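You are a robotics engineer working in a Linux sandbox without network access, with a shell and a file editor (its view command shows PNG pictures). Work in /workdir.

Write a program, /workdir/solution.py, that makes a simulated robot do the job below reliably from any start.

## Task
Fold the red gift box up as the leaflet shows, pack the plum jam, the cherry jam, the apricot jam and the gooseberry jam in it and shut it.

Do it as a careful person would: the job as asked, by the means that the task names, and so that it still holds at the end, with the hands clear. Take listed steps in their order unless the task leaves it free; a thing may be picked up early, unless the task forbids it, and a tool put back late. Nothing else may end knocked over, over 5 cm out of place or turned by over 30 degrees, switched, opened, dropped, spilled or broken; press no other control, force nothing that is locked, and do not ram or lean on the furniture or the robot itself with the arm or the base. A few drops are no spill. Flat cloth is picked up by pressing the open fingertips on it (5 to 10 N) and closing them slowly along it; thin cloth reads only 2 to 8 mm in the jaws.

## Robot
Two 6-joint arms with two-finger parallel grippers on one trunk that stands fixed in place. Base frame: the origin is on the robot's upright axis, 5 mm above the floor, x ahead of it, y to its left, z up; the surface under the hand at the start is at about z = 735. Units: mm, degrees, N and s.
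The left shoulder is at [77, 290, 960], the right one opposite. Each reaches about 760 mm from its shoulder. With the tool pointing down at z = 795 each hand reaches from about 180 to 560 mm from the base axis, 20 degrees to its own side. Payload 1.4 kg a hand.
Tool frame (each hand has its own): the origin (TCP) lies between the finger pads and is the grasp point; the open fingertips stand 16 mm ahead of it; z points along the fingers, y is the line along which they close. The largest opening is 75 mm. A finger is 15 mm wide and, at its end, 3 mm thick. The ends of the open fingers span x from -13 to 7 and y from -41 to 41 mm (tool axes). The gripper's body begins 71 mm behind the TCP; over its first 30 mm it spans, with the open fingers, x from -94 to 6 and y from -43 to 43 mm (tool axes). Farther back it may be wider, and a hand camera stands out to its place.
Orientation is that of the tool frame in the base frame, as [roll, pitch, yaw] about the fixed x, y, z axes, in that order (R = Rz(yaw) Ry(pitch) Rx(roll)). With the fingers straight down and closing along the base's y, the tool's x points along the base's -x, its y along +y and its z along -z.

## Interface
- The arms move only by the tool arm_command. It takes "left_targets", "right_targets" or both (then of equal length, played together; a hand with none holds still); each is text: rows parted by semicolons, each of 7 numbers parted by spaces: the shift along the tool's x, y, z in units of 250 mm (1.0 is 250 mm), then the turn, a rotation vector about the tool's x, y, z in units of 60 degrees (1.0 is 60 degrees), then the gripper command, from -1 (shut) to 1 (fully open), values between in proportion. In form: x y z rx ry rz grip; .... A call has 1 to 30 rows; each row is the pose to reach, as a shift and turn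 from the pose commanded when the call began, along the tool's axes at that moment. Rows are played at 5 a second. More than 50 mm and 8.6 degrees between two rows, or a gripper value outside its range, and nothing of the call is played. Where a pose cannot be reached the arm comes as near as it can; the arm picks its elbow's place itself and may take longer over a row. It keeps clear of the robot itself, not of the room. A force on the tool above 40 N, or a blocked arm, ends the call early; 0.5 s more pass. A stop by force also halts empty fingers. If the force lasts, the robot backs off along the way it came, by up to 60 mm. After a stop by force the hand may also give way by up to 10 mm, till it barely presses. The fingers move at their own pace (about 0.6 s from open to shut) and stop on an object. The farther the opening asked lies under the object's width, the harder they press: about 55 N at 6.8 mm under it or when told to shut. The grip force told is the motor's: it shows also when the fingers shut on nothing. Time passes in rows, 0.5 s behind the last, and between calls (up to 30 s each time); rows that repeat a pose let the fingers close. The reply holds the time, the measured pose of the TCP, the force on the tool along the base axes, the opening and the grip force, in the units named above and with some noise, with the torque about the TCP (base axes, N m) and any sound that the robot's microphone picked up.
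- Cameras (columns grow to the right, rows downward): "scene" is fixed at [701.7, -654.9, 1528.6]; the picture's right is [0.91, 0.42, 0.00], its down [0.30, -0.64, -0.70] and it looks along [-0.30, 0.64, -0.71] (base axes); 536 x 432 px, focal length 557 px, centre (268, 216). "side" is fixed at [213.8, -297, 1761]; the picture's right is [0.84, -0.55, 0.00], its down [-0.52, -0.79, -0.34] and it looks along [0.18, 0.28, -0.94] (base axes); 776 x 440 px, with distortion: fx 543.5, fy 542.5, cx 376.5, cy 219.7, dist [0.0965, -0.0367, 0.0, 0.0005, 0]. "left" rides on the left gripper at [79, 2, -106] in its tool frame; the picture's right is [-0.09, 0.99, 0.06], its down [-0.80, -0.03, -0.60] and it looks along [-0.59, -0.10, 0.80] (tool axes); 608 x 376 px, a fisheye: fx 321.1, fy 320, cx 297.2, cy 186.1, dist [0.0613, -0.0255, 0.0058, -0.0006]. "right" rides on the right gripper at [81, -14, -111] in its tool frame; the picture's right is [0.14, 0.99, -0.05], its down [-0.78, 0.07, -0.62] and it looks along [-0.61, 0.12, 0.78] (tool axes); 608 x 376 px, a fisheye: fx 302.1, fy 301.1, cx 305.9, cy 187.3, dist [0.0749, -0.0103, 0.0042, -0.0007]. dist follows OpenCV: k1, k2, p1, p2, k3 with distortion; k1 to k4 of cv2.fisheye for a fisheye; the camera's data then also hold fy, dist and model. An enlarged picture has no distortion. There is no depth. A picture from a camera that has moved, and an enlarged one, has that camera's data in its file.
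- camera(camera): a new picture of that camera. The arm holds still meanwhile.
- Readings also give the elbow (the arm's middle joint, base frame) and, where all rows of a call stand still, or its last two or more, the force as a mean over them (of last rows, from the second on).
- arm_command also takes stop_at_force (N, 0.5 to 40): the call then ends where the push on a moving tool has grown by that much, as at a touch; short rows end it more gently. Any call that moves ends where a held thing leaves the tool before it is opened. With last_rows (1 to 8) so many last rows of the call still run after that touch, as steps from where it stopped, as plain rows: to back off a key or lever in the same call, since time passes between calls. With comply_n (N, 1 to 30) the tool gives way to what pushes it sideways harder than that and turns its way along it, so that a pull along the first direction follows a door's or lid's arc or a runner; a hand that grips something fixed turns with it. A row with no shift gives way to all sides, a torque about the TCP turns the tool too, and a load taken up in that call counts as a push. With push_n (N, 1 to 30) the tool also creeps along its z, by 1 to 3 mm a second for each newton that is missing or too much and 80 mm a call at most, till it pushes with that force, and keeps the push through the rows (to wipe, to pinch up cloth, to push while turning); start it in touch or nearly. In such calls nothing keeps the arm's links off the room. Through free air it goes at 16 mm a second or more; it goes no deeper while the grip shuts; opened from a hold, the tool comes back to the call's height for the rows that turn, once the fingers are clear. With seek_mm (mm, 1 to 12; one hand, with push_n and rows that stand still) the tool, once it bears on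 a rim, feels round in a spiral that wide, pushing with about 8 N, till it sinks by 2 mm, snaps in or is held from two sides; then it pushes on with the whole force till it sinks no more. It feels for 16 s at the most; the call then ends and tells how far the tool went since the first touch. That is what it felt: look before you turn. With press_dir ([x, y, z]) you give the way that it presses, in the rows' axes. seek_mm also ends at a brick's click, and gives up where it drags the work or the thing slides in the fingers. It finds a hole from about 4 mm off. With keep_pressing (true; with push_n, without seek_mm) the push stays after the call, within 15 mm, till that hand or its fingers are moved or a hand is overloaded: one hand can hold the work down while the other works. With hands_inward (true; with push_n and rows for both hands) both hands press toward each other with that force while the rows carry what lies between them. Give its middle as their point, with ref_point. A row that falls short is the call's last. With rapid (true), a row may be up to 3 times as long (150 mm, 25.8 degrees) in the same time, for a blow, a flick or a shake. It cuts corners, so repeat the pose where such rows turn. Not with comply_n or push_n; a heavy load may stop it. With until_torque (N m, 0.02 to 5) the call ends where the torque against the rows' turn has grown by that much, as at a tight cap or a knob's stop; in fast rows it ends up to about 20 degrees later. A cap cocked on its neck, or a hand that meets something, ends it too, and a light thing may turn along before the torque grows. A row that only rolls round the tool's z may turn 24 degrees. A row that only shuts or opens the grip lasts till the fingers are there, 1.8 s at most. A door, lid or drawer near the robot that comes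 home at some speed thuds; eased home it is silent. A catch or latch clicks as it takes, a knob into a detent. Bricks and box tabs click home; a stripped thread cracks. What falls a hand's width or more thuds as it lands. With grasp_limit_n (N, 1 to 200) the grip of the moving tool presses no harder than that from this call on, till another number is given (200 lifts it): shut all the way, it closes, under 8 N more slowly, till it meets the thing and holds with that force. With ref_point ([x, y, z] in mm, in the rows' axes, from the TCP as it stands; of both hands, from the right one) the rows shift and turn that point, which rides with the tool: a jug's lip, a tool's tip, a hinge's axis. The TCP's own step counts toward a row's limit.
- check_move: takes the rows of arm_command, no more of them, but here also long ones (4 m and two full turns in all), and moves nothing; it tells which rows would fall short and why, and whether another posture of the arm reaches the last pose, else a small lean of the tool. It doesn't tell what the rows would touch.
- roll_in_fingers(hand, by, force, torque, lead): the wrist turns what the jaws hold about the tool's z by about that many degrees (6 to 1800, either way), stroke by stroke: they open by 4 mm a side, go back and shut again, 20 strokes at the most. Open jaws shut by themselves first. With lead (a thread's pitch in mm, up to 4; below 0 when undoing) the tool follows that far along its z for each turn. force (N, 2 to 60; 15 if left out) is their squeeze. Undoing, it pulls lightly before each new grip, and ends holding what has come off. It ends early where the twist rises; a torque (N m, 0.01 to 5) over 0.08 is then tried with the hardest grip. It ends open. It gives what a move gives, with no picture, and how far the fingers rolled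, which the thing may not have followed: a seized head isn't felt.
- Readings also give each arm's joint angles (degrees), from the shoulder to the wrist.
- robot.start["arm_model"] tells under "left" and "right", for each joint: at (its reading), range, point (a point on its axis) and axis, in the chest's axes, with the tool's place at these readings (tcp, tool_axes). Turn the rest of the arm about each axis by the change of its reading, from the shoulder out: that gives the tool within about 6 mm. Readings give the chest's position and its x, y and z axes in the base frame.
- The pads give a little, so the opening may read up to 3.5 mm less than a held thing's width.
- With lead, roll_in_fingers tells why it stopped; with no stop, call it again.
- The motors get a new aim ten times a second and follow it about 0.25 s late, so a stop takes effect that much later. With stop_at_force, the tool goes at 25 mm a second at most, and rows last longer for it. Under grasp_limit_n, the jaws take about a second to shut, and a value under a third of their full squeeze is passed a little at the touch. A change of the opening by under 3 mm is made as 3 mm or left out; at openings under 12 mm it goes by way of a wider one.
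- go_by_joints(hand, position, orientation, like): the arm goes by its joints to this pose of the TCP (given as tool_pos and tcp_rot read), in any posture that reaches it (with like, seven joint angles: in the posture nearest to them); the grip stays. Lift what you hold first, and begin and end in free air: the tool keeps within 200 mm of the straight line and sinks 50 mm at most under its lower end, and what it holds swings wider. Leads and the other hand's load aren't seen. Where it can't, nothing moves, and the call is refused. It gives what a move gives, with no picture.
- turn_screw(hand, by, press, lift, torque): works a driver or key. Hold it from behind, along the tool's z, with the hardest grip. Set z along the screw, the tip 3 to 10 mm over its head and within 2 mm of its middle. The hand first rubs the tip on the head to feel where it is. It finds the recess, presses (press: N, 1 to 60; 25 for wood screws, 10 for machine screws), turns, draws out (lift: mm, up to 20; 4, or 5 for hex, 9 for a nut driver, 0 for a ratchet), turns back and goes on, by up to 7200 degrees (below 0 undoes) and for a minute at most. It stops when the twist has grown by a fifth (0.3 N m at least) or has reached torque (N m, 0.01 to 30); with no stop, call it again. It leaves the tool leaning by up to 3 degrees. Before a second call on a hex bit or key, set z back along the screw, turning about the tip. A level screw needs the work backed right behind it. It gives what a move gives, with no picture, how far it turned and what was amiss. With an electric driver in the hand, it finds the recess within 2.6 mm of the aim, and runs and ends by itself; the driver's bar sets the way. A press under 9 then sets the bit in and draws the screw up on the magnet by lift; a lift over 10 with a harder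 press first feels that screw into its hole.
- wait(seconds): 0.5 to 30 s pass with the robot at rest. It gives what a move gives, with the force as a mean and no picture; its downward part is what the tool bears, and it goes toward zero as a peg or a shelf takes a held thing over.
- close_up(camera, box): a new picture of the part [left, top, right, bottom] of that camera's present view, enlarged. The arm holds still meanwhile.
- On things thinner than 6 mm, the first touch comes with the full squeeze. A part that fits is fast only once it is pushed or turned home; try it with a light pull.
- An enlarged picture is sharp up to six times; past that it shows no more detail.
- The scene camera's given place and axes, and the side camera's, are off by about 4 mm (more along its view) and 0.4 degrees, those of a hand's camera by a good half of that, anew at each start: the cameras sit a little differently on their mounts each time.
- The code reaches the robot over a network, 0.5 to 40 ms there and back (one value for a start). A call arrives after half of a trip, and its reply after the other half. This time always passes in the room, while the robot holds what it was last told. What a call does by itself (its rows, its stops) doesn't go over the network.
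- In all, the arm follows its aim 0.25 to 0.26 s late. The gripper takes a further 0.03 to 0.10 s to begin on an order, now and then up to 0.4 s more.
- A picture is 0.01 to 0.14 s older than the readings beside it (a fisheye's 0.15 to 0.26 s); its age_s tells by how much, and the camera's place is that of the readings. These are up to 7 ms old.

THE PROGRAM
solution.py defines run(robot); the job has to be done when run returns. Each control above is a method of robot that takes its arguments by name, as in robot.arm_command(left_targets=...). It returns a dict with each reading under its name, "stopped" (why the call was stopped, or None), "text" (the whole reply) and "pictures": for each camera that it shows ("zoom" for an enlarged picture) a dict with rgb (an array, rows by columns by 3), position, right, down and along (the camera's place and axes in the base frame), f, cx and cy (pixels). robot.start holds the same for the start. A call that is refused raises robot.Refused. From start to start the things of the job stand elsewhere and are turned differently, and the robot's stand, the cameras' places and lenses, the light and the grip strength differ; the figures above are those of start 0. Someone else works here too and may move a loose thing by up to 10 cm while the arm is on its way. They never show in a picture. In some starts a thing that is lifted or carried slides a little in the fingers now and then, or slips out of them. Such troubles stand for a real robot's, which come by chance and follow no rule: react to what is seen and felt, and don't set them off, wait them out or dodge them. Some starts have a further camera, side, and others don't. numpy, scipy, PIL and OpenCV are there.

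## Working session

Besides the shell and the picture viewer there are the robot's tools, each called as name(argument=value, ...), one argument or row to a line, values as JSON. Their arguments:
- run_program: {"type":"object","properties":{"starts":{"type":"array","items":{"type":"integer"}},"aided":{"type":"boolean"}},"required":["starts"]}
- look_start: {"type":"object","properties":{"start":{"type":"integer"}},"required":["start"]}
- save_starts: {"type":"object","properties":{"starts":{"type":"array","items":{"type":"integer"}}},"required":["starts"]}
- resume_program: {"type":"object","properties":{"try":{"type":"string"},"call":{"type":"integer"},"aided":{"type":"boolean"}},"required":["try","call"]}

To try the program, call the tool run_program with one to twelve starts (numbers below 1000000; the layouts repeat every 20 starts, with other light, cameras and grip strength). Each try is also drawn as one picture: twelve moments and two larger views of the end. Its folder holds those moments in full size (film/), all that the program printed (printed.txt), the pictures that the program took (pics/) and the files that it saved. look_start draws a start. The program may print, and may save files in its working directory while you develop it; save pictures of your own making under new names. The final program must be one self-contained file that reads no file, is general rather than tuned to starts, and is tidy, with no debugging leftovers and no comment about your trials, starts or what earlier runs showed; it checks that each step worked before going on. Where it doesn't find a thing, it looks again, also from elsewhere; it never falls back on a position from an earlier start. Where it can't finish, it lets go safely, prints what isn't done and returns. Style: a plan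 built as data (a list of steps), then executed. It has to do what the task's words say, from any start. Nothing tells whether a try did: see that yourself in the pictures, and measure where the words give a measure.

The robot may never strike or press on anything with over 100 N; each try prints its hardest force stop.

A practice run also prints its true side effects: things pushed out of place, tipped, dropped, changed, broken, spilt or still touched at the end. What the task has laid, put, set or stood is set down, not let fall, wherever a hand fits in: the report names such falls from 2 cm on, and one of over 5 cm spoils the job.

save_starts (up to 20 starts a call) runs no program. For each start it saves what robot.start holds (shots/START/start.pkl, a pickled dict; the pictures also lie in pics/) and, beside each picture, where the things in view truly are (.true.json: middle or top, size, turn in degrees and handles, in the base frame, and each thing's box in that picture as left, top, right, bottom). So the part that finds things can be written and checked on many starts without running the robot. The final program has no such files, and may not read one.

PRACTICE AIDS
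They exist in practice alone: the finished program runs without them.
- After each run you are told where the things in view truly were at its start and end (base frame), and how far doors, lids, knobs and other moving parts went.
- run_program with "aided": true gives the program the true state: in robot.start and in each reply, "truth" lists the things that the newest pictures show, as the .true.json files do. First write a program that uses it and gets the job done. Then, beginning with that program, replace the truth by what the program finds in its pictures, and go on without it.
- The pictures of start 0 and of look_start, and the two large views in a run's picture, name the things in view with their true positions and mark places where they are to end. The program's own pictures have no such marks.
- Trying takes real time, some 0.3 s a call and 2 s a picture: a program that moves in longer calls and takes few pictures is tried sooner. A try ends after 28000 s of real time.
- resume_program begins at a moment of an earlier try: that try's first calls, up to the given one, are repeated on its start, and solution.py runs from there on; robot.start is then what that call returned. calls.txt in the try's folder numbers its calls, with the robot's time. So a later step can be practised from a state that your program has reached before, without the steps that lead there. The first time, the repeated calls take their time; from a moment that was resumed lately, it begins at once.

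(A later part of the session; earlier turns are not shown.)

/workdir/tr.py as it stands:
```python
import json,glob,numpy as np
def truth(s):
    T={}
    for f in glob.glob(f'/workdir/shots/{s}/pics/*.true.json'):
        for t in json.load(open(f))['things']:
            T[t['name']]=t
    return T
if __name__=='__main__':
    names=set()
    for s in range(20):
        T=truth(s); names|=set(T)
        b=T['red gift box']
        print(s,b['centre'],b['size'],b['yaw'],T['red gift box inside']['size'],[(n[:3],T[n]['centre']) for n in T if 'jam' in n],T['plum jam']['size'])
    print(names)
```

```bash
cd /workdir && cat src/e_work.py src/f_fold.py
```

```text
# ---------------------------------------------------------------- finding room

WORK = np.array([361, -15, -6.0])  # the pose of the box at which both arms have the most room
LEEWAY = np.array([15, 45, 7.0])
AMPLE = 6.0

# `hand` goes through `aims` and leaves through `back`, while the other hand, if any, rests at `hold`.
Way = namedtuple("Way", "hand aims back hold style", defaults=((), None, None))


def pins(box, hand, spots, press, gap=0):
    """Aims that press the fingertips on flat card; a shut hand may lean over its side."""
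    home = Y if hand == "left" else -Y
    spins = (0,) if gap else (90, -90, 45, -45, 0)
    for (u, v), lean, yaw, spin in itertools.product(spots, (25, 10), (0, 30, -30, 60, -60), spins):
        back = turn(Z, yaw) @ box.axes @ home
        tool = leaning(back, lean) @ turn(Z, spin) @ closing(np.cross(Z, back))
        yield Aim(box.at(u, v, HALF_CARD + 1), tool, gap, 0, -press * Z)


class Worker(Watcher):
    """The robot, finding room to work on the box and holding it still."""

    holding = None

    def room_alone(self, hand, aims, spare=PANELS):
        return self.room(hand, aims, self.parked(other(hand)), spare)

    def choose(self, ways, holds=None, spare=(), ample=AMPLE):
        """The first way with ample room, or else the roomiest, and its room.

        The arm keeps off the panels to `spare`; `holds` gives the other hand's choices.
        """
        most, best, rests = 0, None, {}
        for way in ways:
            aims, mate = [*way.aims, *way.back], other(way.hand)
            alone = self.room_alone(way.hand, aims[::-1], spare)
            if alone <= most:
                continue
            if holds and mate not in rests:
                rests[mate] = [(self.room_alone(mate, [hold.but(point=hold.point + 5 * Z), hold.shifted(60 * Z)]), hold)
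                               for hold in holds(self.world.box, mate)]
            for room, hold in rests.get(mate, [(alone, None)]):
                if hold and room > most:
                    room = min(room, alone, self.room(way.hand, aims[::-1], hold))
                if room > most:
                    most, best = room, way._replace(hold=hold)
                if most > ample:
                    return most, best
        return most, best

    def clearance(self, box):
        """How far the box stays from the other things and from tipping off the table."""
        return min(cdist(box.cloud(), self.obstacles(())).min() - 14, box.place[0] - self.table_edge - 70)

    def poses(self):
        """Where the box stands or can be slid to, the best first, and the room to ask for there."""
        box = self.world.box
        poses = WORK + list(itertools.product(range(-60, 31, 15), range(-80, 161, 40), range(-12, 13, 6)))
        rated = [(norm((pose - WORK) / LEEWAY), pose) for pose in poses]
        now = min(0, self.clearance(box))
        rated.append((norm((box.pose - WORK) / LEEWAY) - 2 - now / 10, box.pose))
        for _, pose in sorted(rated, key=first)[:160]:
            if pose is box.pose:
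                yield pose, 0
            elif all(self.clearance(box.moved(step)) > least
                     for step, least in zip(np.linspace(pose, box.pose, 5), (0, now - 3, now - 3, now - 3))):
                yield pose, AMPLE
        yield box.pose, 0

    def arrange(self, plan):
        """Get the way from `plan(box)`, after sliding the box to where there is room for it."""
        for _ in range(5):
            for pose, wanted in self.poses():
                with self.world.supposing(pose) as box:
                    room, way = plan(box)
                if room > wanted:
                    break
            else:
                raise NoRoom("the arms have no room for it")
            if not wanted:
                return way
            self.slide(pose)
            self.look()
        raise Trouble("the box doesn't slide where it should")

    def sliding_ways(self, box, pose):
        """Two fingertips drag flat card, to and fro if it is to turn; a locked front wall is gripped."""
        locked = box.angles["inner"] > 80
        legs = 2 if locked else int(abs(pose[2] - box.yaw) / 7 - norm(pose[:2] - box.place[:2]) / 50 + 0.6)
        steps = [box.moved(step) for step in np.linspace(box.pose, pose, max(legs, 1) + 2)]
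        if legs > 0 and not locked:
            steps[1:-1] = [step.moved([*step.at(0, 25 * (-1) ** k, 0)[:2], step.yaw]) for k, step in enumerate(steps[1:-1])]
        for hand in HANDS:
            grips = [Aim(box.at(u, 73, 28), leaning(-box.axes[:, 0], tilt) @ closing(box.axes[:, 1]))
                     for tilt in (10, 0, 20) for u in (0, 30)]
            for grip in grips if locked else pins(box, hand, [(0, -30), (0, 20), (0, -180)], 14, 70):
                if self.room_alone(hand, [grip.but(gap=max(grip.gap, 40))]) > 0:
                    aims = [grip.carried(box, end).but(force=grip.force + 0.4 * norm(grip.force) * unit(end.place - start.place))
                            for start, end in zip(steps, steps[1:])]
                    yield Way(hand, [grip, *aims], [aims[-1].shifted(60 * Z)])

    def slide(self, pose):
        """Slide the box to a pose, or as far toward it as one hand can."""
        box = self.world.box
        ways = (self.choose(self.sliding_ways(box, box.pose + share * (pose - box.pose)))[1] for share in (1, 0.6, 0.3))
        way = next(filter(None, ways), None)
        if not way:
            raise NoRoom("no hand can slide the box")
        wide = max(way.aims[0].gap, 40)
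        self.trace(f"slide {pose}")
        self.pin(way.hand, way.aims[0].but(gap=wide))
        self.move(way.hand, way.aims[0], rest=3)
        self.follow(way.hand, way.aims[1:], stride=10)
        self.move(way.hand, way.aims[-1].but(gap=wide, force=way.aims[0].force), rest=2)
        self.let_go()

    def pin(self, hand, aim):
        self.holding = hand
        self.travel(hand, aim.shifted(70 * Z), grasp_limit_n=200)
        self.move(hand, aim.shifted(6 * Z), rest=0)
        self.move(hand, aim.shifted(NONE), aim, stride=4, rest=0)

    def let_go(self):
        """Draw the hands off the card and park them; one that holds the box down goes last."""
        for hand in sorted(HANDS, key=lambda hand: hand == self.holding):
            state = self.hands[hand]
            if not state.known:
                self.regain(hand)
                with suppress(Trouble):
                    self.move(hand, state.aim.but(gap=min(state.aim.gap + 25, OPEN)), rest=2, grasp_limit_n=200)
            aim = state.aim.shifted(3 * Z)
            if state.aim.force.any() or self.air(hand, [self.solve(hand, aim)], aim.gap) < 0:
                exits = [[aim.backed(back), aim.backed(back).shifted((70 - back / 2) * Z)] for back in (50, 25, 0)]
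                with suppress(Trouble):
                    self.move(hand, aim, *max(exits, key=lambda aims: min(self.room(hand, aims), 0)), rest=0)
            self.park(hand)

    def begin(self, ways, holds=None, spare=()):
        """Choose among `ways(box)`, hold the box down and go to the first aim."""
        way = self.arrange(lambda box: self.choose(ways(box), holds, spare))
        if way.hold:
            self.pin(other(way.hand), way.hold)
        self.travel(way.hand, way.aims[0], grasp_limit_n=200)
        return way

    def follow(self, hand, aims, stride=8):
        for aim in aims:
            self.move(hand, aim, stride=stride, rest=0)
            self.trace("", hand)

    def stroke(self, ways, holds, dwell, stride=8):
        """Bend the card, let the crease settle for `dwell` seconds, and ease it back."""
        way = self.begin(ways, holds)
        self.follow(way.hand, way.aims[1:], stride)
        self.wait(dwell)
        self.move(way.hand, *way.back, stride=10)


# ---------------------------------------------------------------- folding

WALL = 51.3
SPAN = 69.0  # between the pinning fingertip and the edge that the other one pinches
PIN, SQUEEZE = 28.0, 15.0
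ROLLS = (-3, -3, 0, 4, 8, 12, 16, 20, 24, 28, 28)


class Pinch(namedtuple("Pinch", "anchor out finger pitch")):
    """One fingertip pins the card at `anchor`; the other, farther `out`, lifts an edge as the hand rolls."""

    def aim(self, roll, gap=OPEN):
        tool = leaning(-self.out, roll) @ turn(self.out, self.pitch) @ closing(-self.finger * self.out)
        return Aim(self.anchor, tool, gap, self.finger, -PIN * (Z + 0.22 * self.out))


def pinch_ways(box, outward, reach, offsets):
    out = box.axes @ outward
    for pitch, along, hand, finger in itertools.product((0, 10, -10, 20, -20), offsets, HANDS, (1, -1)):
        pinch = Pinch(box.at(0, 0, HALF_CARD) + reach * out + along * np.cross(Z, out), out, finger, pitch)
        start = pinch.aim(ROLLS[0])
        yield Way(hand, [start.shifted(75 * Z), start, pinch.aim(ROLLS[-1]), pinch.aim(ROLLS[-1], 20)], style=pinch)


def ear_ways(box, name):
    """The jaws twist an ear round its crease; at first the inner finger props the side up."""
    s, t = (1 if "left" in name else -1), (1 if "front" in name else -1)
    start = box.angles[name]

    def toward(angle):
        return box.axes @ [-s * sind(angle), t * cosd(angle), 0]

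    def gripped(heading, reach, gap=5):
        return heading, gap, corner + reach * toward(heading) + gap / 2 * toward(heading + 90)

    corner = box.at(s * 94, t * 73.2, 27)
    # Heading of the pads, opening, and the inner finger's edge that is next to the crease.
    keys = [(heading, gap, corner + back * toward(180) + inset * toward(90))
            for heading, gap, back, inset in ((45, 70, 25, 9), (55, 66, 25, 0), (75, 48, 20, 0), (92, 28, 12, 2))]
    if start > 50:
        keys = [gripped(start, 18, 30)]
    keys += [gripped(*key) for key in np.linspace((105, 18), (142, 25), 4)]
    keys += [gripped(117, 20), gripped(85, 22), gripped(85, 22, 26)]
    for lean, hand, sign in itertools.product((0, 8, -8, 16), HANDS[::t], (-s, s)):
        aims = []
        for heading, gap, edge in keys:
            point = edge + (15 + 8 * sign) * toward(heading) - gap / 2 * toward(heading + 90)
            tool = leaning(X, lean) @ closing(np.cross(sign * toward(heading), Z))
            aims.append(Aim(point - 15 * sind(lean) * X, tool, gap))
        yield Way(hand, [aims[0].shifted(55 * Z), *aims[:-3]], [*aims[-3:], aims[-1].shifted(55 * Z)])


def wall_aims(box, end, keys, u=0, pitch=0, flip=1):
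    """Aims at the front (1) or the back (-1) of the box.

    A key holds the finger (1 is the outer one), its way out from the crease and its height,
    the hand's lean outward, the opening, and the push outward and upward.
    """
    out, outer = end * box.axes[:, 1], end * flip
    tool = leaning(box.axes[:, 0], pitch) @ closing(outer * out)
    return [Aim(box.at(u, end * (76.5 + v), z), leaning(out, lean) @ tool, gap, finger * outer, outward * out + up * Z)
            for finger, v, z, lean, gap, outward, up in keys]


def wall_choices(box, end, keys):
    for pitch, u, flip in itertools.product((0, 10, -10), (0, 25, -25), (1, -1)):
        yield wall_aims(box, end, keys, u, pitch, flip)


def edge_of(box, name):
    """How far along the box and how high the outer edge of the inner wall or of the flap is."""
    return box.local(box.on(name, [0, {"inner": 183.8, "flap": -314.3}[name], 0]))[1:]


def lifting_ways(box, name, arc, back):
    """A fingertip slides under the raised edge of a panel and takes the card up along an arc."""
    v, z = edge_of(box, name)
    end, reach, low = int(np.sign(v)), abs(v) - 76.5, max(0.4 * z, z - 12)
    wedge = [(1, reach + ahead, low + up, 55, 45, push, 0) for ahead, up, push in ((16, 50, 0), (16, 0, 0), (-23, 0, -1))]
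    for aims in wall_choices(box, end, wedge + arc):
        eased = [aim.but(force=NONE) for aim in aims[back]]
        yield Way(HANDS[end < 0], aims, [*eased, eased[-1].backed(55)])


def front_ways(box):
    arc = [(1, 85 * cosd(a), 85 * sind(a), 55 - a / 5, 45, -2.5 * sind(a), 2.5 * cosd(a)) for a in range(10, 101, 15)]
    arc += [(1, -5 - 33 * sind(a), 53 + 33 * cosd(a), 35, 45, -6 * cosd(a), -6 * sind(a)) for a in range(30, 91, 20)]
    return lifting_ways(box, "inner", arc, slice(-2, 5, -2))


def back_ways(box):
    arc = [(1, 208 * cosd(a), 208 * sind(a), 55 - a / 6, 45, -sind(a), cosd(a)) for a in range(5, 96, 15)]
    arc += [(1, -157 * sind(a), 51 + 157 * cosd(a), 40, 45, -1.3 * cosd(a), -1.3 * sind(a)) for a in (20, 35, 50)]
    return lifting_ways(box, "flap", arc, slice(-2, -6, -1))


def rolling_ways(box):
    """The jaws fold the inner wall down; the hand then pitches till its heel lies on the ridge."""
    keys = []
    for share, off in ((0, 14), (0.5, HALF_CARD)):
        shape = box.bent({name: box.angles[name] + share * (goal - box.angles[name])
                          for name, goal in (("front", 92), ("top", 50), ("inner", 40))})
        _, v, z = box.local(shape.on("inner", [0, 164, -off]))
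        keys.append((-1, v - 76.5, z, 35, 50, -6 * share, 0))
    keys += [(1, 1, 28, 35, 47, -2, -7), (1, 0, 20, 25, 38, -3, -7), (1, 0, 19, 12, 23, -3, -5),
             (1, 0, 19, 0, 10, -2, -2)]
    for u in (-55, -45):
        aims = wall_aims(box, 1, keys, u) + wall_aims(box, 1, [(0, -3.5, 25, 0, 10, 0, 0)], u, 26)
        heel = aims[-1].by("heel")
        heel = heel.shifted((55 - box.local(heel.point)[2]) * Z)
        yield Way("left", [aims[0].backed(40), *aims],
                  [heel.but(force=-28 * Z), heel.but(force=-15 * Z, gap=50), heel.but(gap=50).shifted(70 * Z)])


def along_hinge(box, name, keys, sign):
    """Aims that point down the hinge of an ear or a wing, with one ahead of them and one after.

    A key holds the heading of the pads, the opening, and the inner finger's edge out from the hinge and inward.
    """
    panel, s = PANELS[name], 1 if "left" in name else -1
    flat, up, depth = ([87 * s, -240, 0], -Y, 85) if "wing" in name else ([118 * s, panel.pivot[1], 0], s * X, 50)
    axes = box.frames[panel.parent][0]
    out, inward, corner, aims = axes @ panel.out, axes[:, 2], box.on(name, flat), []
    for heading, gap, beyond, inside in keys:
        radial, across = (cosd(angle) * out + sind(angle) * inward for angle in (heading, heading + 90))
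        x, z = sign * radial, -axes @ up
        point = corner + beyond * out + inside * inward + (15 + 8 * sign) * radial - gap / 2 * across
        aims.append(Aim(point, np.column_stack([x, np.cross(z, x), z]), gap))
    return [aims[0].backed(depth), *aims, aims[-1].backed(depth)]


def wing_ways(box, name):
    """The jaws twist a wing round its crease."""
    gripped = [(a, 5, r * cosd(a) - 2.5 * sind(a), r * sind(a) + 2.5 * cosd(a))
               for a, r in ((105, 15), (115, 18), (126, 21), (100, 20), (70, 20))]
    for start in (35, 45, 55):
        keys = [(start, 75, -10, 12), (58, 52, -10, 2), (74, 38, -10, 2), (92, 20, -8, 3), *gripped, (70, 20, -2.5, 22)]
        aims = along_hinge(box, name, keys, -1)
        yield Way("right", aims[:-4], aims[-4:])


def creasing_ways(box, name):
    """The jaws straddle a half-folded ear or wing and the panel that bears it, and press them flat together."""
    tip = (43 if "wing" in name else 60) * cosd(box.angles[name]) + 10
    for sign, heading in itertools.product((-1, 1), (0, 20)):
        deep = -45 - 13 * sign
        keys = [(heading, 45, tip + 2.5 + 2.5 * sign, 33), (heading, 42, 0, 33), (0, 38, deep + 2, 30),
                (0, 0, deep, HALF_CARD), (0, 70, deep, 63)]
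        aims = along_hinge(box, name, keys, sign)
        yield Way("right", aims[:-2], aims[-2:])


def flap_ways(box):
    """The jaws twist the flap round its crease while they hold the lid back."""
    # The opening, and the angles of the back wall, the lid and the flap.
    keys = [(50,), (4,), (4, 38, 8, 60), (4, 36, 6, 108), (4, 44, 18, 75), (4, 50, 26, 55), (40, 48, 26, 53)]
    for u, pitch in itertools.product((0, 30, -30), (20, 30, 40)):
        aims = []
        for gap, *angles in keys:
            shape = box.bent(dict(zip(lineage("flap"), angles)))
            x, z, y = shape.frames["flap"][0].T
            aims.append(Aim(shape.on("flap", [u, -282, 0]), np.column_stack([-x, y, z]) @ turn(Y, -pitch), gap))
        yield Way("right", [aims[0].backed(60), *aims[:4]], [*aims[4:], aims[-1].backed(50)])


def floor_pins(box, hand):
    return pins(box, hand, [(0, -15), (0, -30), (0, -45)], 25)


def ridge_pins(box, hand):
    return [aims[0] for aims in wall_choices(box, 1, [(0, -12, 52, 60, 0, 0, -20)])]


class Folder(Worker):
    """The robot, folding card."""

    def pinch(self, ways, spare=(), least=0, dwell=0):
        """Roll about the pinned fingertip while the jaws squeeze the edge, down to an opening of `least`."""
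        way = self.begin(ways, spare=spare)
        hand, start = way.hand, way.aims[1]
        self.move(hand, start.shifted(7 * Z), rest=0)
        self.settle(hand, way.style.out)
        self.move(hand, start.shifted(NONE), start, stride=4, rest=0)
        for roll in ROLLS:
            self.move(hand, way.style.aim(roll, min(self.gap(hand), SPAN)), rest=0, jaws=0, grasp_limit_n=SQUEEZE)
            self.trace(f"{roll:.0f}", hand)
            if self.gap(hand) < least:
                break
        if dwell:
            self.wait(dwell)
        aim = self.hands[hand].aim.but(gap=OPEN)
        self.move(hand, aim.but(force=aim.force / 2), rest=0, grasp_limit_n=200)
        self.move(hand, aim.shifted(3 * Z), aim.backed(25).shifted(55 * Z), rest=0)

    def raise_side(self, name):
        """Work a side up by a stroke; the last one goes so far over that it springs back to upright."""
        angle = self.world[name]
        inset = min(SPAN - WALL * cosd(angle) - HALF_CARD * sind(angle), 36)
        self.pinch(lambda box: pinch_ways(box, PANELS[name].out, 91.5 - inset, (0, 25, -25, 50, -50)),
                   [wall for wall in WALLS if name not in lineage(wall)], 45 if angle < 10 else 0, 15 * (inset > 30))

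    def lift_edge(self, name):
        """Pinch a flat end of the blank up until a fingertip fits under it; tell whether that was needed."""
        v, z = edge_of(self.world.box, name)
        if z < 8:
            reach = abs(v) - np.sqrt(SPAN**2 - z**2)
            self.pinch(lambda box: pinch_ways(box, PANELS[name].out, reach, (0, 12, -12, 22, -22)), WALLS, 50, 8)
        return z < 8

    def fold_ear(self, name):
        spots = [(0, -v * PANELS[name].out[1]) for v in (130, 160)]
        self.stroke(lambda box: ear_ways(box, name), lambda box, hand: pins(box, hand, spots, 22, 70), 10)

    def raise_front(self):
        if not self.lift_edge("inner"):
            self.stroke(front_ways, floor_pins, 5, stride=6)

    def lock_front(self):
        way = self.begin(rolling_ways, floor_pins)
        self.follow(way.hand, way.aims[1:], stride=5)
        heel = way.back[0]
        for share in (0, 0.25, 0.45, 0.65, 0.85, 1):
            self.move(way.hand, heel.but(force=share * heel.force), rest=2)
            self.trace("", way.hand)
        self.move(way.hand, way.back[1], rest=2)
        self.move(way.hand, way.back[2])

    def crease(self, name):
        self.stroke(lambda box: creasing_ways(box, name), ridge_pins, 3)

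    def raise_back(self):
        if not self.lift_edge("flap"):
            self.stroke(back_ways, ridge_pins, 5, stride=12)

    def fold_wing(self, name):
        if self.world[name] < 45:
            self.stroke(lambda box: wing_ways(box, name), ridge_pins, 3)
        else:
            self.crease(name)

    def fold_flap(self):
        self.stroke(flap_ways, ridge_pins, 3)
```

```bash
cd /workdir && cat src/g_pack.py src/y_plan.py dev/harness.py dev/x7.py; cat dev/env2.py
```

```text
# ---------------------------------------------------------------- packing

SLOTS = [(-31, -29), (33, -29), (-35, 25), (35, 25)]
LIFT = 75.0


def straddle(box, outer, inner, finger, push=0, press=0):
    """One fingertip at each point; the outer (1) or the inner one (-1) pushes to the front and presses down."""
    front, x = box.axes[:, 1], -box.axes[:, 0]
    sign = np.sign((outer - inner) @ front)
    y = sign * unit(outer - inner)
    aim = Aim((outer + inner) / 2, np.column_stack([x, y, np.cross(x, y)]), norm(outer - inner))
    return aim.by(finger * sign).but(force=push * front - press * Z)


def shutting_aims(box):
    """The right hand rears the back wall and bows the lid; the left one tucks the flap in and lowers the lid."""
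    def lid(angle, reach, off=2):
        return box.bent({"back": 90, "lid": angle}).on("lid", [0, -127.8 - reach, -off])

    def flap(angle, bend):
        return box.bent({"back": 90, "lid": angle, "flap": bend}).on("flap", [0, -300, -2])

    rear = [straddle(box, box.at(0, -79, z), lid(angle, reach), 1, push)
            for z, angle, reach, push in ((28, 30, 54, 4), (36, 45, 60, 5), (40, 58, 64, 4))]
    rear = [rear[0].shifted(box.axes @ shift) for shift in ([0, -135, 40], [0, -115, 0], [0, -50, 0])] + rear
    bow = [straddle(box, box.at(0, v, 40), lid(angle, 66), -1, 1, 2.5) for v, angle in ((-81, 60), (-79, 66))]
    tuck = [straddle(box, flap(66, bend), lid(66, 118, off), 1, -push)
            for bend, off, push in ((box.angles["flap"] - 20, 14, 0), (70, 8, 1), (95, 5, 3), (122, 2, 5))]
    tuck = [tuck[0].shifted(box.axes @ shift) for shift in ([0, 40, 25], [0, 0, 15])] + tuck
    free = straddle(box, box.at(0, 88, 72), lid(78, 118), -1, 0, 2)
    lower = [straddle(box, flap(78, 118), lid(78, 118), 1, -5, 2), free, free.but(point=lid(90, 118), force=-Z)]
    return rear, bow, tuck, lower


class Packer(Folder):
    """The robot, filling the box and shutting it."""

    def grip(self, hand, tilt, centre, gap, yaws):
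        """The way to hold a jar at `centre` with the fingers at a tilt, and its room."""
        tools = (pointing(yaw, tilt, yaw) for yaw in self.bearing(hand, centre) + np.array(sorted(yaws, key=abs)))
        aims = (Aim(centre + tool @ TIP, tool, gap) for tool in tools)
        return self.choose((Way(hand, [aim.shifted(share * LIFT * Z) for share in (1, 0.5, 0)]) for aim in aims),
                           spare=PANELS, ample=2 * AMPLE)

    def free_slots(self, box):
        return [box.at(*slot, HALF_CARD + self.jar_size[1] / 2) for slot in SLOTS
                if np.sum(norm(self.cargo[:, :2] - slot) < 32) < 8]

    def nearer_spots(self, box, centre, hand):
        """Free spots on the table from which a jar at the end of a hand's reach is easier to take."""
        (width, height), back = self.jar_size, (self.arms[hand].foot - centre) * [1, 1, 0]
        spots = [np.r_[(centre + reach * turn(Z, swing) @ unit(back))[:2], box.place[2] - HALF_CARD + height / 2]
                 for swing in (0, 20, -20) for reach in (130, 160, 100) if norm(back) - reach > 400]
        taken = self.obstacles(PANELS)[:, :2]
        return [spot for spot in spots if cdist([spot[:2]], taken).min() > width / 2 + 18][:3]

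    def carrying_way(self, box, centre):
        """The way to carry a jar into the box or, failing that, nearer to it, and its room."""
        picks = [(tilt, *self.grip(hand, tilt, centre, OPEN, range(-30, 31, 15)))
                 for tilt in (15, 25, 33, 40, 47) for hand in HANDS]
        most, best = 0, None
        for direct, (tilt, room, pick) in itertools.product((True, False), picks):
            if not pick or direct and tilt > 35:
                continue
            for goal in self.free_slots(box) if direct else self.nearer_spots(box, centre, pick.hand):
                if room > most and most <= AMPLE + 2 * direct:
                    there, place = self.grip(pick.hand, tilt, goal, self.jar_size[0] + 10, range(-120, 121, 15))
                    if there > most:
                        most, best = min(room, there), pick._replace(back=place.aims)
        return most - 1, best

    def pack(self, name):
        """Carry a jar into the box, or nearer to it."""
        self.things.pop(name, None)
        hand, (above, _, pick), (over, _, place), *_ = self.arrange(lambda box: self.carrying_way(box, self.jars[name]))
        self.travel(hand, above, grasp_limit_n=200)
        pick = pick.shifted(self.spot_jar(hand, name) - pick.tcp)
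        self.move(hand, pick.shifted(35 * Z), pick, stride=10)
        self.settle(hand)
        self.move(hand, pick, jaws=0, rest=4)
        if abs(self.gap(hand) - self.jar_size[0]) > 7:
            raise Trouble(f"the {name} jam isn't between the fingers")
        self.carrying = hand
        self.move(hand, pick.shifted(LIFT * Z).but(gap=place.gap), jaws=0)
        self.travel(hand, over, jaws=0)
        self.move(hand, place.shifted(10 * Z), jaws=0)
        self.settle(hand, jaws=0)
        self.set_down(hand, place)

    def set_down(self, hand, place):
        self.move(hand, place.but(force=-2 * Z), jaws=0, stride=4, rest=2)
        self.trace("down", hand)
        if self.where(hand).tcp[2] > place.tcp[2] + 8:
            raise Trouble("something is in the jar's way")
        self.carrying = None
        self.move(hand, place, rest=2)
        self.move(hand, place.shifted(LIFT * Z))

    def shutting_way(self, box):
        rear, bow, tuck, lower = shutting_aims(box)
        room, way = self.choose([Way("right", rear + bow)], ridge_pins)
        return min(room, self.room("left", tuck + lower, bow[-1])), way

    def shut(self):
        ridge = self.arrange(self.shutting_way).hold
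        rear, bow, tuck, lower = shutting_aims(self.world.box)
        front = self.world.box.axes[:, 1]
        self.pin("left", ridge)
        self.travel("right", rear[0])
        self.follow("right", rear[1:] + bow[:1])
        self.move("left", ridge.shifted(3 * Z), ridge.backed(70))
        self.move("right", bow[1], stride=8)
        self.settle("right")
        self.move("left", *tuck[:2])
        self.follow("left", tuck[2:], stride=6)
        self.move("right", bow[1].by(-bow[1].finger).but(force=5 * front))
        self.follow("left", lower[:1], stride=6)
        self.move("right", bow[1].shifted(-5 * front))
        self.follow("left", lower[1:], stride=6)
        home = lower[-1]
        for press in (4, 8, 14, 22):
            if self.where("left", home.finger).point[2] > home.point[2]:
                self.move("left", home.but(force=-press * Z))
                self.trace(press, "left")
        self.move("right", bow[1].shifted(70 * Z - 15 * front))


# ---------------------------------------------------------------- the plan

# `act` is tried until `done` holds for what is seen of the hinges to `watch`, `tries` times at most.
Step = namedtuple("Step", "title act watch done tries")


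def fold(title, act, hinge, least, *also, tries=3):
    return Step(title, act, (hinge, *also), lambda job: job.world[hinge] > least, tries)


def pack(name):
    return Step(f"pack the {name} jam", do("pack", name), (), lambda job: job.is_packed(name), 7)


PLAN = [
    Step("find the blank", do("survey"), (), lambda job: job.table_edge is not None, 2),
    Step("find the jams", do("find_jars"), (), lambda job: len(job.jars) == len(JAMS), 3),
    *(fold(f"raise the {side} side", do("raise_side", f"{side} side"), f"{side} side", 81,
           f"{side} front ear", f"{side} back ear", tries=8) for side in HANDS),
    *(fold(f"fold the {side} {end} ear in", do("fold_ear", f"{side} {end} ear"), f"{side} {end} ear", 68, f"{side} side")
      for end in ("front", "back") for side in HANDS),
    fold("raise the front wall", do("raise_front"), "front", 35, "top", "inner", tries=7),
    fold("roll the front wall over till it locks", do("lock_front"), "inner", 80, "top", "front", tries=4),
    *(fold(f"crease the {side} back ear", do("crease", f"{side} back ear"), f"{side} back ear", 91) for side in HANDS),
    fold("raise the back wall", do("raise_back"), "back", 33, "lid", "flap", tries=6),
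    *(fold(f"fold the {side} wing in", do("fold_wing", f"{side} wing"), f"{side} wing", 86, tries=5) for side in HANDS),
    fold("fold the flap in", do("fold_flap"), "flap", 38, "lid", "back"),
    *map(pack, JAMS),
    fold("shut the lid", do("shut"), "lid", 82, "back", "flap", tries=4),
]


def carry_out(job, step):
    """Try a step till it is seen to be done; every try ends with the hands clear."""
    for _ in range(step.tries):
        if step.done(job):
            return True
        for part in (step.act, do("let_go"), do("look", *step.watch)):
            try:
                part(job)
            except Trouble as trouble:
                print(f"{step.title}: {trouble}")
    return step.done(job)


def run(robot):
    job = Packer(robot)
    for count, step in enumerate(PLAN):
        if not carry_out(job, step):
            print("Not done:", "; ".join(step.title for step in PLAN[count:]))
            return
    print("The box is folded, packed and shut.")
# ---- dev harness
import pickle,time,os
np.set_printoptions(suppress=True,precision=1,linewidth=200)
TN={'front':'front wall','top':'wall top','inner':'inner wall','back':'back wall','lid':'lid','flap':'lid flap','left wing':'left lid wing','right wing':'right lid wing'}
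AB={n:(''.join(w[0] for w in n.split()).upper() if ' ' in n else n) for n in HINGES}
class Spy:
    def __init__(s,robot,n=0):
        s.r=robot; s.start=robot.start; s.Refused=robot.Refused; s.n=n; s.T={}; s.note(robot.start); s.k=0
    def note(s,r):
        now={t['name']:t for t in r.get('truth',[])}; s.T.update(now)
        if 'red gift box lid' in now and 'red gift box back wall' not in now and 'red gift box' in s.T:
            _,v,z=s.box().local(np.array(now['red gift box lid']['pivot'])); s.T['red gift box back wall']={'now':atan2d(z,-76.6-v)}
    def __getattr__(s,k):
        f=getattr(s.r,k)
        def g(**kw):
            s.n+=1; r=f(**kw); s.note(r)
            if 'out of reach' in r['text']: print([l for l in r['text'].split('\n') if 'reach' in l][0][-110:])
            for l in r['text'].split('\n'):
                if 'sound' in l or 'click' in l or 'thud' in l: print('  ~',l[:80])
            return r
        return g
    def box(s):
        b=s.T['red gift box']
        return Box(b['centre'],wrap(b['yaw']-180),{n:s.T.get('red gift box '+TN.get(n,n),{'now':0})['now'] for n in HINGES})
def plain(o):
    if isinstance(o,Aim): return ('Aim',tuple(o))
    if isinstance(o,dict): return {k:plain(v) for k,v in o.items()}
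    return o
def unplain(o):
    if isinstance(o,tuple) and len(o)==2 and isinstance(o[0],str) and o[0]=='Aim': return Aim(*o[1])
    if isinstance(o,dict): return {k:unplain(v) for k,v in o.items()}
    return o
def checkpoint(g,name):
    d={k:v for k,v in g.__dict__.items() if k not in('robot','arms','hands','world','views')}
    d['reading']={k:v for k,v in d['reading'].items() if k not in('pictures','truth')}
    pickle.dump(dict(n=g.robot.n,g=plain(d),hands={h:plain(v.__dict__) for h,v in g.hands.items()},mean=g.world.mean,cov=g.world.cov,T=g.robot.T),open(f'ck{g.robot.n}.pkl','wb')); print(f'[ck {g.robot.n} {name}]')
def restore(cls,robot,path):
    if not path: return cls(Spy(robot))
    d=pickle.load(open('/workdir/runs/%s/ck%d.pkl'%path,'rb')); g=cls(Spy(robot,d['n'])); d['g'].pop('obstacles',0); g.__dict__.update(unplain(d['g'])); g.robot.T={**d['T'],**g.robot.T}
    for h in HANDS: g.hands[h].__dict__.update(unplain(d['hands'][h]))
    g.world.mean,g.world.cov=d['mean'].copy(),d['cov']; return g
def show(g,tag,h=None,end='\n'):
    s=g.robot
    if not s.T: return
    b=s.box(); old=s.__dict__.get('old',{}); tl=s.T['red gift box']['tilt']
    new={'box':'%d,%d,%d'%(b.place[0],b.place[1],b.yaw)+(' tilt%d'%tl if tl else ''),**{AB[n]:'%d'%round(v) for n,v in b.angles.items()}}; s.old=new
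    t=' '.join(f'{k}={v}' for k,v in new.items() if old.get(k,'0')!=v)
    if h: a=g.where(h,g.hands[h].aim.finger); t+=' %s(%d,%d,%d g%d)'%(h[0],*b.local(a.point).round(),round(a.gap))
    print(tag,t,end=end)
def cheat(g,names=HINGES,pose=True):
    b=g.robot.box(); w=g.world
    if pose:
        for i,v in((0,b.place[0]),(1,b.place[1]),(3,b.yaw)): w.forget(i,v+g.__dict__.get('bias',np.zeros(4))[i],1)
    for n in names: w.forget(w.slot[n],b.angles[n],.5)
def shoot(g,src,around=None):
    v=g.snap(src,around); cv2.imwrite('s%02d.png'%g.robot.k,v.picture['rgb'][...,::-1]); g.robot.k+=1
def dumpviews(vs,name,**kw):
    pickle.dump(dict(views=[(v.source,v.picture,v.joints,v.gaps) for v in vs],**kw),open(name+'.pkl','wb'))
class Base(Packer):
    verbose=True
    def trace(s,tag,h=None):
        if s.verbose: show(s,'%s:'%(round(tag) if not isinstance(tag,str) else tag),h,end='|')
    def dump(s,views,kind,**kw):
        if views: dumpviews(views,'%s%04d'%(kind,s.robot.n),mean=s.world.mean.copy(),cov=s.world.cov.copy(),T=s.robot.T,**kw)
class J(Base):
    """Takes the pictures, but goes by the truth."""
    shots=True
    def real(s): return hasattr(s.robot.r,'camera')
    def look(s,*names):
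        if s.table_edge is None: return
        vs=[]
        if s.real():
            around=s.world.box.cloud(); vs=[s.snap(src,np.vstack([around,around+40*Z])) for src in s.fixed]
        before=s.world.mean.copy(),s.world.cov.copy(); cheat(s)
        if s.real() and s.shots and names:
            for h in HANDS:
                with suppress(NoRoom): vs.append(s.glance(h,names))
                s.park(h)
        s.dump(vs,'look',names=names,before=before); cheat(s); show(s,'\nlook')
    def jar_truth(s):
        for n in JAMS:
            t=s.robot.T[n+' jam']; s.jar_size=np.array(t['size'][1:]); s.jars[n]=np.array(t['centre'])
    def find_jars(s):
        vs=[]
        if s.real():
            for h,y in(('left',100),('left',-50),('right',-50),('right',-200)):
                s.park(other(h))
                with suppress(NoRoom): t=np.array([570,y,s.world.mean[2]+40]); vs.append(s.peer(h,t,-s.bearing(h,t),15,0,260))
            s.park(*HANDS)
            vs+=[s.snap(src,np.array([[x,y,770] for x in(450,690) for y in(-370,250)])) for src in s.fixed]
        s.dump(vs,'jars'); s.jar_truth(); P=np.array(list(s.jars.values())); c=P.mean(0); d=np.linalg.svd(P-c)[2][0]
        s.things={n:s.jar_points(p) for n,p in s.jars.items()}; t=s.robot.T.get('jam board')
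        if t: c=np.array(t['centre']); d=turn(Z,t['yaw'])[:,0]
        s.things['board']=np.array([[*(c+a*d+b*np.cross(Z,d))[:2],s.world.mean[2]+4] for a in range(-160,161,10) for b in(-35,0,35)])
    def spot_jar(s,h,n):
        old=s.jars[n]
        if s.real(): s.wait(.6); s.dump([s.snap(h)],'spot',jar=n)
        s.jar_truth()
        if norm(old-s.jars[n])>15: raise Trouble('moved')
        return s.jars[n]
    def set_down(s,h,place):
        super().set_down(h,place)
        if not s.real(): s.robot.T[min(s.jars,key=lambda n:n in s.things or s.inside(n))+' jam']['centre']=place.tcp
    def inside(s,n): return all(abs(s.world.box.local(s.jars[n]))<[75,60,35])
    def is_packed(s,n):
        s.jar_truth(); b=s.world.box; s.cargo=np.zeros((0,3))
        for m,c in s.jars.items():
            s.things.pop(m,None)
            if s.inside(m): s.cargo=np.vstack([s.cargo,b.local(s.jar_points(c))])
            else: s.things[m]=s.jar_points(c)
        print(n,b.local(s.jars[n]),s.robot.T[n+' jam']['tilt']); return s.inside(n)
def steps(g,a=0,b=99):
    for k,step in list(enumerate(PLAN))[a:b]:
        t=time.process_time(); print('\n==',k,step.title); ok=carry_out(g,step); print('cpu %.0f'%(time.process_time()-t),end=' '); checkpoint(g,k)
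        if not ok: print('FAILED',k,step.title); return False
    return True
import sys,traceback,contextlib
def logged(f):
    t0=time.time()
    with open('log.txt','w') as o, contextlib.redirect_stdout(o):
        try: r=f()
        except Exception: r=traceback.format_exc()[-500:]; print(traceback.format_exc())
    print(r,time.strftime('%T'),'%.0fs'%(time.time()-t0), [l for l in open('log.txt') if 'FAILED' in l])
def pick_ck(robot,*cks):
    """The checkpoint whose time matches this resumed moment."""
    if robot.start['t']<1: return None
    return min(cks,key=lambda c:abs(pickle.load(open('/workdir/runs/%s/ck%d.pkl'%c,'rb'))['g']['reading']['t']-robot.start['t']))
def run(robot):
    g=restore(J,robot,None); logged(lambda: steps(g))
import sys,glob,pickle,time; sys.path.insert(0,'/workdir')
for f in sorted(glob.glob('/workdir/src/[a-y]_*.py')): exec(compile(open(f).read(),f,'exec'))
np.set_printoptions(suppress=True,precision=1,linewidth=200)
from tr import truth
SAVED=list(range(20))+list(range(20,420,21))
def shot(s): return pickle.load(open(f'/workdir/shots/{s}/start.pkl','rb'))
exec(open('/workdir/dev/viz.py').read())

class Fake:
    def __init__(s,n=16): s.start=shot(n)
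def offline(cls,n=16):
    g=cls(Fake(n)); g.world.mean[2]=736.
    for h in HANDS:
        q=g.solve(h,g.parked(h)); r=np.zeros(7); r[JOINTS]=q*g.arms[h].signs+[0,0,90,90,90,0]; g.reading[h+'_joint angles']=r
    return g
FLAT={n:0 for n in HINGES}
def why(g,h,aims,other=None):
    for a in aims:
      q0=g.solve(h,a)
      for q in([q0,q0+g.give(h,q0,a)] if a.force.any() else [q0]):
        r=arm_balls(g.arms[h].forward(q),a.gap); body=r[14:]; m=HANDS[h=='left']
        o=arm_balls(g.arms[m].forward(g.solve(m,other) if other else g.joints(m)),other.gap if other else 0)
        print(h[0],q.round(),'slack %d shelf %d mate %d table %d'%(g.arms[h].slack(q),gap_to_shelf(r),gap_between(r,o),np.min(body[:,2]-body[:,3])-736))

class DryRobot:
    """Plays calls on the kinematic model only."""
    class Refused(Exception): pass
    def __init__(s,n=16): s.start=shot(n); s.g=None
    def arm_command(s,**k):
        h='left' if 'left_targets' in k else 'right'; r=np.array(k[h+'_targets'].split(';')[-1].split(),float); a=s.g.arms[h]; f=a.forward(s.g.hands[h].told)
        q=a.inverse(f.tcp+f.tool@r[:3]*250,f.tool@turn(r[3:6],60)); j=np.zeros(7); j[JOINTS]=q*a.signs+[0,0,90,90,90,0]
        return {'stopped':None,'text':'',h+'_joint angles':j,h+'_finger_gap':(r[6]+1)*37.5}
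    def wait(s,**k): return {'stopped':None,'text':''}
    go_by_joints=wait
def dry(x,n=16):
    G=globals(); exec(open('/workdir/dev/harness.py').read(),G); exec(compile(open(f'/workdir/dev/{x}.py').read(),x,'exec'),G)
    rs=G['restore']; r=DryRobot(n)
    def restore2(*a): r.g=G['g']=rs(*a); return r.g
    G['restore']=restore2; G['checkpoint']=lambda *a:None
    G['run'](r)
```

```bash
cd /workdir/runs && cat > ../lg.sh <<'EOF'
grep -v '^$' runs/$1/log.txt | sed 's/: *[lr]([^)]*)|//g; s/ [lr]([^)]*)//g' | cut -c1-${2:-300}
EOF
for s in 11 12 6; do echo "#### $s"; grep -v '^$' 070_start$s/log.txt | cut -c1-520 | head -24; done
```

```text
#### 11
== 0 find the blank
look box=284,-33,14
cpu 2 [ck 45 0]
== 1 find the jams
look 
cpu 0 [ck 63 1]
== 2 raise the left side
-3: box=285,-32,14 l(69,0,-3 g69)|-3:  l(69,0,-3 g69)|0: LS=3 l(68,0,-3 g69)|4: LS=8 l(68,1,-3 g69)|8: LS=13 l(67,1,-3 g68)|12: LS=19 l(67,1,-2 g68)|16: LS=24 l(67,1,-3 g67)|20: LS=30 l(67,2,-3 g66)|24: LS=35 l(68,2,-3 g64)|28: box=284,-33,14 LS=36 l(80,1,-3 g54)|28: LS=35 l(81,2,-3 g52)|
look box=279,-34,15 LS=15
slide [316. -55.   0.]: |: box=288,-27,14 l(7,-26,1 g70)|: box=308,-49,12 l(10,-34,2 g70)|
look 
-3: box=309,-49,12 LS=12 r(69,28,-1 g69)|-3:  r(69,28,-2 g68)|0: LS=16 r(68,29,-1 g68)|4: LS=21 r(67,28,-1 g68)|8: box=309,-49,11 LS=28 r(67,29,-1 g67)|12: LS=33 r(65,29,-2 g66)|16: LS=39 r(65,29,-3 g64)|20: LS=44 r(66,29,-4 g62)|24: LS=49 r(71,30,-3 g58)|28: box=306,-50,12 LS=50 r(77,30,-3 g53)|28: box=297,-52,13 LS=46 r(85,30,-3 g46)|
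look box=295,-53,13 LS=22
slide [316. -15.  -6.]: |: box=301,-25,11 l(-1,-21,1 g70)|: box=311,-47,9 l(2,-29,1 g70)|: box=313,-28,9 l(5,-19,1 g70)|
look box=313,-25,8
-3: box=314,-25,8 LS=17 LW=1 r(66,28,-1 g69)|-3:  r(66,28,-1 g69)|0: LS=21 r(66,28,-1 g68)|4: LS=26 r(65,28,-1 g68)|8: LS=33 r(64,27,-1 g67)|12: LS=39 r(64,27,-2 g65)|16: LS=44 r(64,27,-2 g63)|20: LS=50 r(66,27,-3 g60)|24: box=313,-25,8 LS=54 r(72,28,-3 g55)|28: LS=58 r(74,29,-2 g52)|28: box=307,-26,9 LS=56 r(79,29,-3 g48)|
look box=303,-27,9 LS=27
-3: box=303,-28,8 LS=0 l(69,0,-4 g67)|-3:  l(73,-1,-3 g59)|0: box=302,-28,8 l(77,-1,-3 g20)|4: box=303,-28,8 LS=10 l(74,0,-4 g0)|8: box=302,-28,8 l(73,1,-3 g0)|12:  l(73,1,-3 g0)|16:  l(73,2,-4 g0)|20:  l(72,1,-4 g0)|24:  l(72,2,-5 g0)|28:  l(72,1,-4 g0)|28:  l(72,1,-4 g0)|
look box=296,-29,9
-3: box=297,-29,9 l(68,1,-3 g69)|-3:  l(68,1,-3 g69)|0: LS=13 l(68,2,-3 g68)|4: LS=19 l(67,2,-3 g68)|8: box=297,-29,8 LS=25 l(67,3,-3 g67)|12: LS=30 l(66,4,-3 g67)|16: LS=36 l(68,4,-3 g64)|20: LS=41 l(68,3,-3 g62)|24: LS=46 l(70,4,-2 g59)|28: box=295,-30,9 LS=47 l(79,4,-3 g51)|28: box=288,-32,8 LS=44 l(85,4,-3 g47)|
look box=284,-33,9 LS=19
slide [316. -15.   0.]: |: box=297,-9,7 l(2,-21,0 g70)|: box=311,-18,6 l(5,-24,1 g70)|
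look 
-3: box=312,-18,6 LS=13 r(64,25,-1 g72)|-3:  r(64,25,-1 g72)|0: LS=17 r(63,24,0 g72)|4: LS=23 r(62,24,-1 g71)|8: LS=28 r(60,23,-2 g70)|12: LS=34 r(61,23,-3 g68)|16: LS=41 r(61,23,-5 g66)|20: LS=46 r(62,23,-6 g63)|24: LS=51 r(66,24,-6 g58)|28: box=303,-19,7 LS=50 r(75,23,-6 g52)|28: box=298,-20,7 LS=47 r(82,24,-6 g46)|
#### 12
== 0 find the blank
look box=312,-80,-16
cpu 2 [ck 45 0]
== 1 find the jams
look 
cpu 0 [ck 63 1]
== 2 raise the left side
-3: box=313,-80,-16 r(69,-23,0 g73)|-3:  r(69,-23,0 g73)|0: LS=3 r(69,-23,0 g73)|4: LS=8 r(68,-23,0 g73)|8: LS=14 r(68,-24,0 g72)|12: LS=20 r(67,-24,0 g71)|16: LS=25 r(67,-24,0 g71)|20: LS=31 r(66,-25,-1 g70)|24: LS=37 r(65,-26,-2 g69)|28: LS=43 r(66,-25,-2 g67)|28:  r(65,-26,-3 g67)|
look box=312,-80,-16 LS=18
-3: box=311,-80,-16 LS=0 LBE=1 LW=1 r(76,-23,0 g64)|-3:  r(76,-22,0 g62)|0: LS=1 r(76,-22,0 g48)|4: LS=6 r(76,-23,0 g34)|8: LS=8 r(75,-23,-1 g19)|12:  r(72,-24,-2 g0)|16: box=310,-80,-16 r(73,-24,-1 g0)|20:  r(73,-23,-2 g0)|24:  r(73,-24,-2 g0)|28:  r(73,-23,-2 g0)|28:  r(73,-23,-2 g0)|
look box=305,-78,-16
-3: box=306,-77,-16 LS=0 r(76,-25,0 g64)|-3:  r(77,-25,0 g60)|0: LS=1 r(78,-25,0 g39)|
look box=304,-77,-16 LS=8
-3: box=305,-77,-16 LS=0 r(74,-24,0 g66)|-3:  r(76,-24,0 g61)|0: LS=1 r(76,-24,0 g45)|4: LS=7 r(76,-24,0 g30)|
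look box=301,-75,-16 LS=8
-3: box=304,-75,-16 LS=0 r(72,1,0 g64)|-3:  r(73,1,0 g59)|0: LS=1 r(74,1,0 g48)|4: LS=7 r(73,1,-1 g36)|
look box=300,-74,-16
-3: box=302,-73,-17 LS=0 r(73,2,0 g64)|-3:  r(74,2,0 g59)|0: LS=1 r(75,2,0 g46)|4: LS=7 r(75,2,0 g29)|
look box=299,-72,-16
-3: box=301,-72,-17 LS=0 r(72,2,0 g66)|-3:  r(72,2,0 g66)|0:  r(71,2,0 g52)|4: LS=6 r(72,2,0 g38)|
look box=298,-71,-16 LS=7
-3: box=299,-70,-17 LS=0 r(74,1,0 g64)|-3:  r(75,1,0 g60)|0: LS=1 r(75,1,0 g51)|4: LS=7 r(75,1,0 g28)|
look box=296,-69,-16
cpu 3 [ck 266 2]
#### 6
== 0 find the blank
look box=398,-44,5
cpu 2 [ck 48 0]
== 1 find the jams
look 
cpu 0 [ck 66 1]
== 2 raise the left side
slide [361. -15.  -6.]: |: box=385,-10,4 l(-5,-23,1 g70)|: box=370,-12,2 l(-11,-29,2 g70)|
look box=369,-13,2
-3: box=370,-12,2 r(69,-46,-6 g69)|-3:  r(68,-46,-6 g69)|0: box=370,-13,2 LS=3 r(67,-46,-5 g69)|4: LS=9 r(66,-46,-5 g68)|8: LS=14 r(64,-46,-6 g68)|12: LS=19 r(64,-46,-6 g68)|16: box=369,-13,2 LS=25 r(64,-45,-6 g67)|20: LS=30 r(63,-46,-7 g66)|24: box=367,-13,1 LS=34 r(63,-45,-7 g66)|28: LS=39 r(64,-45,-7 g64)|28:  r(63,-45,-8 g64)|
look LS=16
-3: box=371,-12,0 LS=13 LW=1 r(64,-45,-6 g72)|-3:  r(64,-45,-6 g72)|0: LS=17 r(62,-45,-6 g72)|4: LS=21 r(61,-44,-5 g71)|8: box=370,-12,0 LS=28 r(61,-45,-5 g70)|12: LS=33 r(60,-45,-6 g69)|16: LS=39 r(59,-45,-6 g68)|20: LS=45 r(59,-45,-7 g67)|24: LS=50 r(58,-45,-7 g65)|28: box=369,-12,0 LS=56 r(59,-45,-8 g63)|28:  r(60,-45,-8 g62)|
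look box=368,-13,0 LS=27
-3: box=369,-12,0 LS=20 r(63,-45,-6 g71)|-3:  r(63,-45,-6 g71)|0: LS=24 r(61,-46,-6 g70)|4: LS=30 r(60,-45,-5 g69)|8: box=368,-12,-1 LS=37 r(61,-44,-5 g68)|12: LS=42 r(60,-44,-5 g67)|16: LS=49 r(60,-44,-6 g64)|20: LS=55 r(60,-44,-7 g62)|24: LS=60 r(59,-43,-7 g60)|28: box=363,-12,-1 LS=62 r(69,-43,-7 g52)|28:  r(68,-42,-7 g52)|
look box=360,-13,-1 LS=32
-3: box=359,-13,-1 LS=0 r(70,-20,-5 g65)|-3:  r(74,-19,-5 g59)|0: box=358,-13,-1 LS=2 r(75,-20,-5 g40)|4: LS=12 r(73,-20,-6 g0)|8:  r(71,-19,-6 g0)|12: box=355,-13,-1 r(70,-20,-6 g0)|16: box=354,-13,-1 r(70,-19,-7 g0)|20: box=352,-14,-1 r(69,-19,-7 g0)|24: box=350,-14,-1 r(68,-19,-8 g0)|28:  r(68,-19,-9 g0)|28:  r(68,-18,-8 g0)|
look box=343,-14,-1
-3: box=347,-12,-2 LS=0 r(69,2,-5 g64)|-3:  r(71,3,-6 g56)|0: LS=1 r(71,2,-6 g35)|4: LS=11 r(69,1,-6 g0)|8:  r(66,2,-6 g0)|12:  r(66,3,-6 g0)|16:  r(65,3,-7 g0)|20:  r(64,3,-7 g0)|24:  r(64,3,-8 g0)|28: box=345,-12,-2 r(64,3,-8 g0)|28:  r(64,3,-8 g0)|
look box=338,-12,-2
-3: box=344,-10,-4 LS=0 r(67,2,-6 g65)|-3:  r(69,3,-5 g59)|0: LS=1 r(68,2,-5 g48)|4: LS=8 r(67,1,-5 g33)|8: LS=10 r(66,2,-5 g14)|12: box=343,-10,-4 r(64,2,-6 g0)|16:  r(63,2,-7 g0)|20:  r(62,3,-7 g0)|24:  r(62,3,-7 g0)|28:  r(62,3,-8 g0)|28:  r(61,3,-8 g0)|
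look box=335,-10,-4 LS=11
-3: box=336,-10,-4 r(68,1,-5 g68)|-3:  r(68,1,-5 g68)|0: LS=14 r(66,1,-5 g68)|4: LS=19 r(65,0,-5 g67)|8: LS=24 r(64,0,-5 g66)|12: LS=30 r(63,0,-5 g66)|16: LS=36 r(63,0,-5 g65)|20: LS=41 r(63,0,-5 g63)|24: LS=46 r(63,1,-6 g62)|28: box=335,-10,-4 LS=51 r(65,1,-6 g60)|28:  r(64,1,-6 g60)|
look box=335,-9,-4 LS=20
-3: box=336,-9,-4 r(67,1,-5 g66)|-3:  r(67,1,-5 g66)|0: LS=24 r(65,1,-5 g66)|4: LS=29 r(64,0,-5 g65)|8: LS=35 r(62,0,-5 g64)|12: LS=41 r(62,0,-5 g63)|16: LS=47 r(62,1,-5 g61)|20: box=335,-9,-4 LS=52 r(63,0,-6 g60)|24: LS=58 r(62,0,-6 g58)|28: LS=63 r(64,1,-6 g55)|28:  r(64,1,-6 g55)|
```

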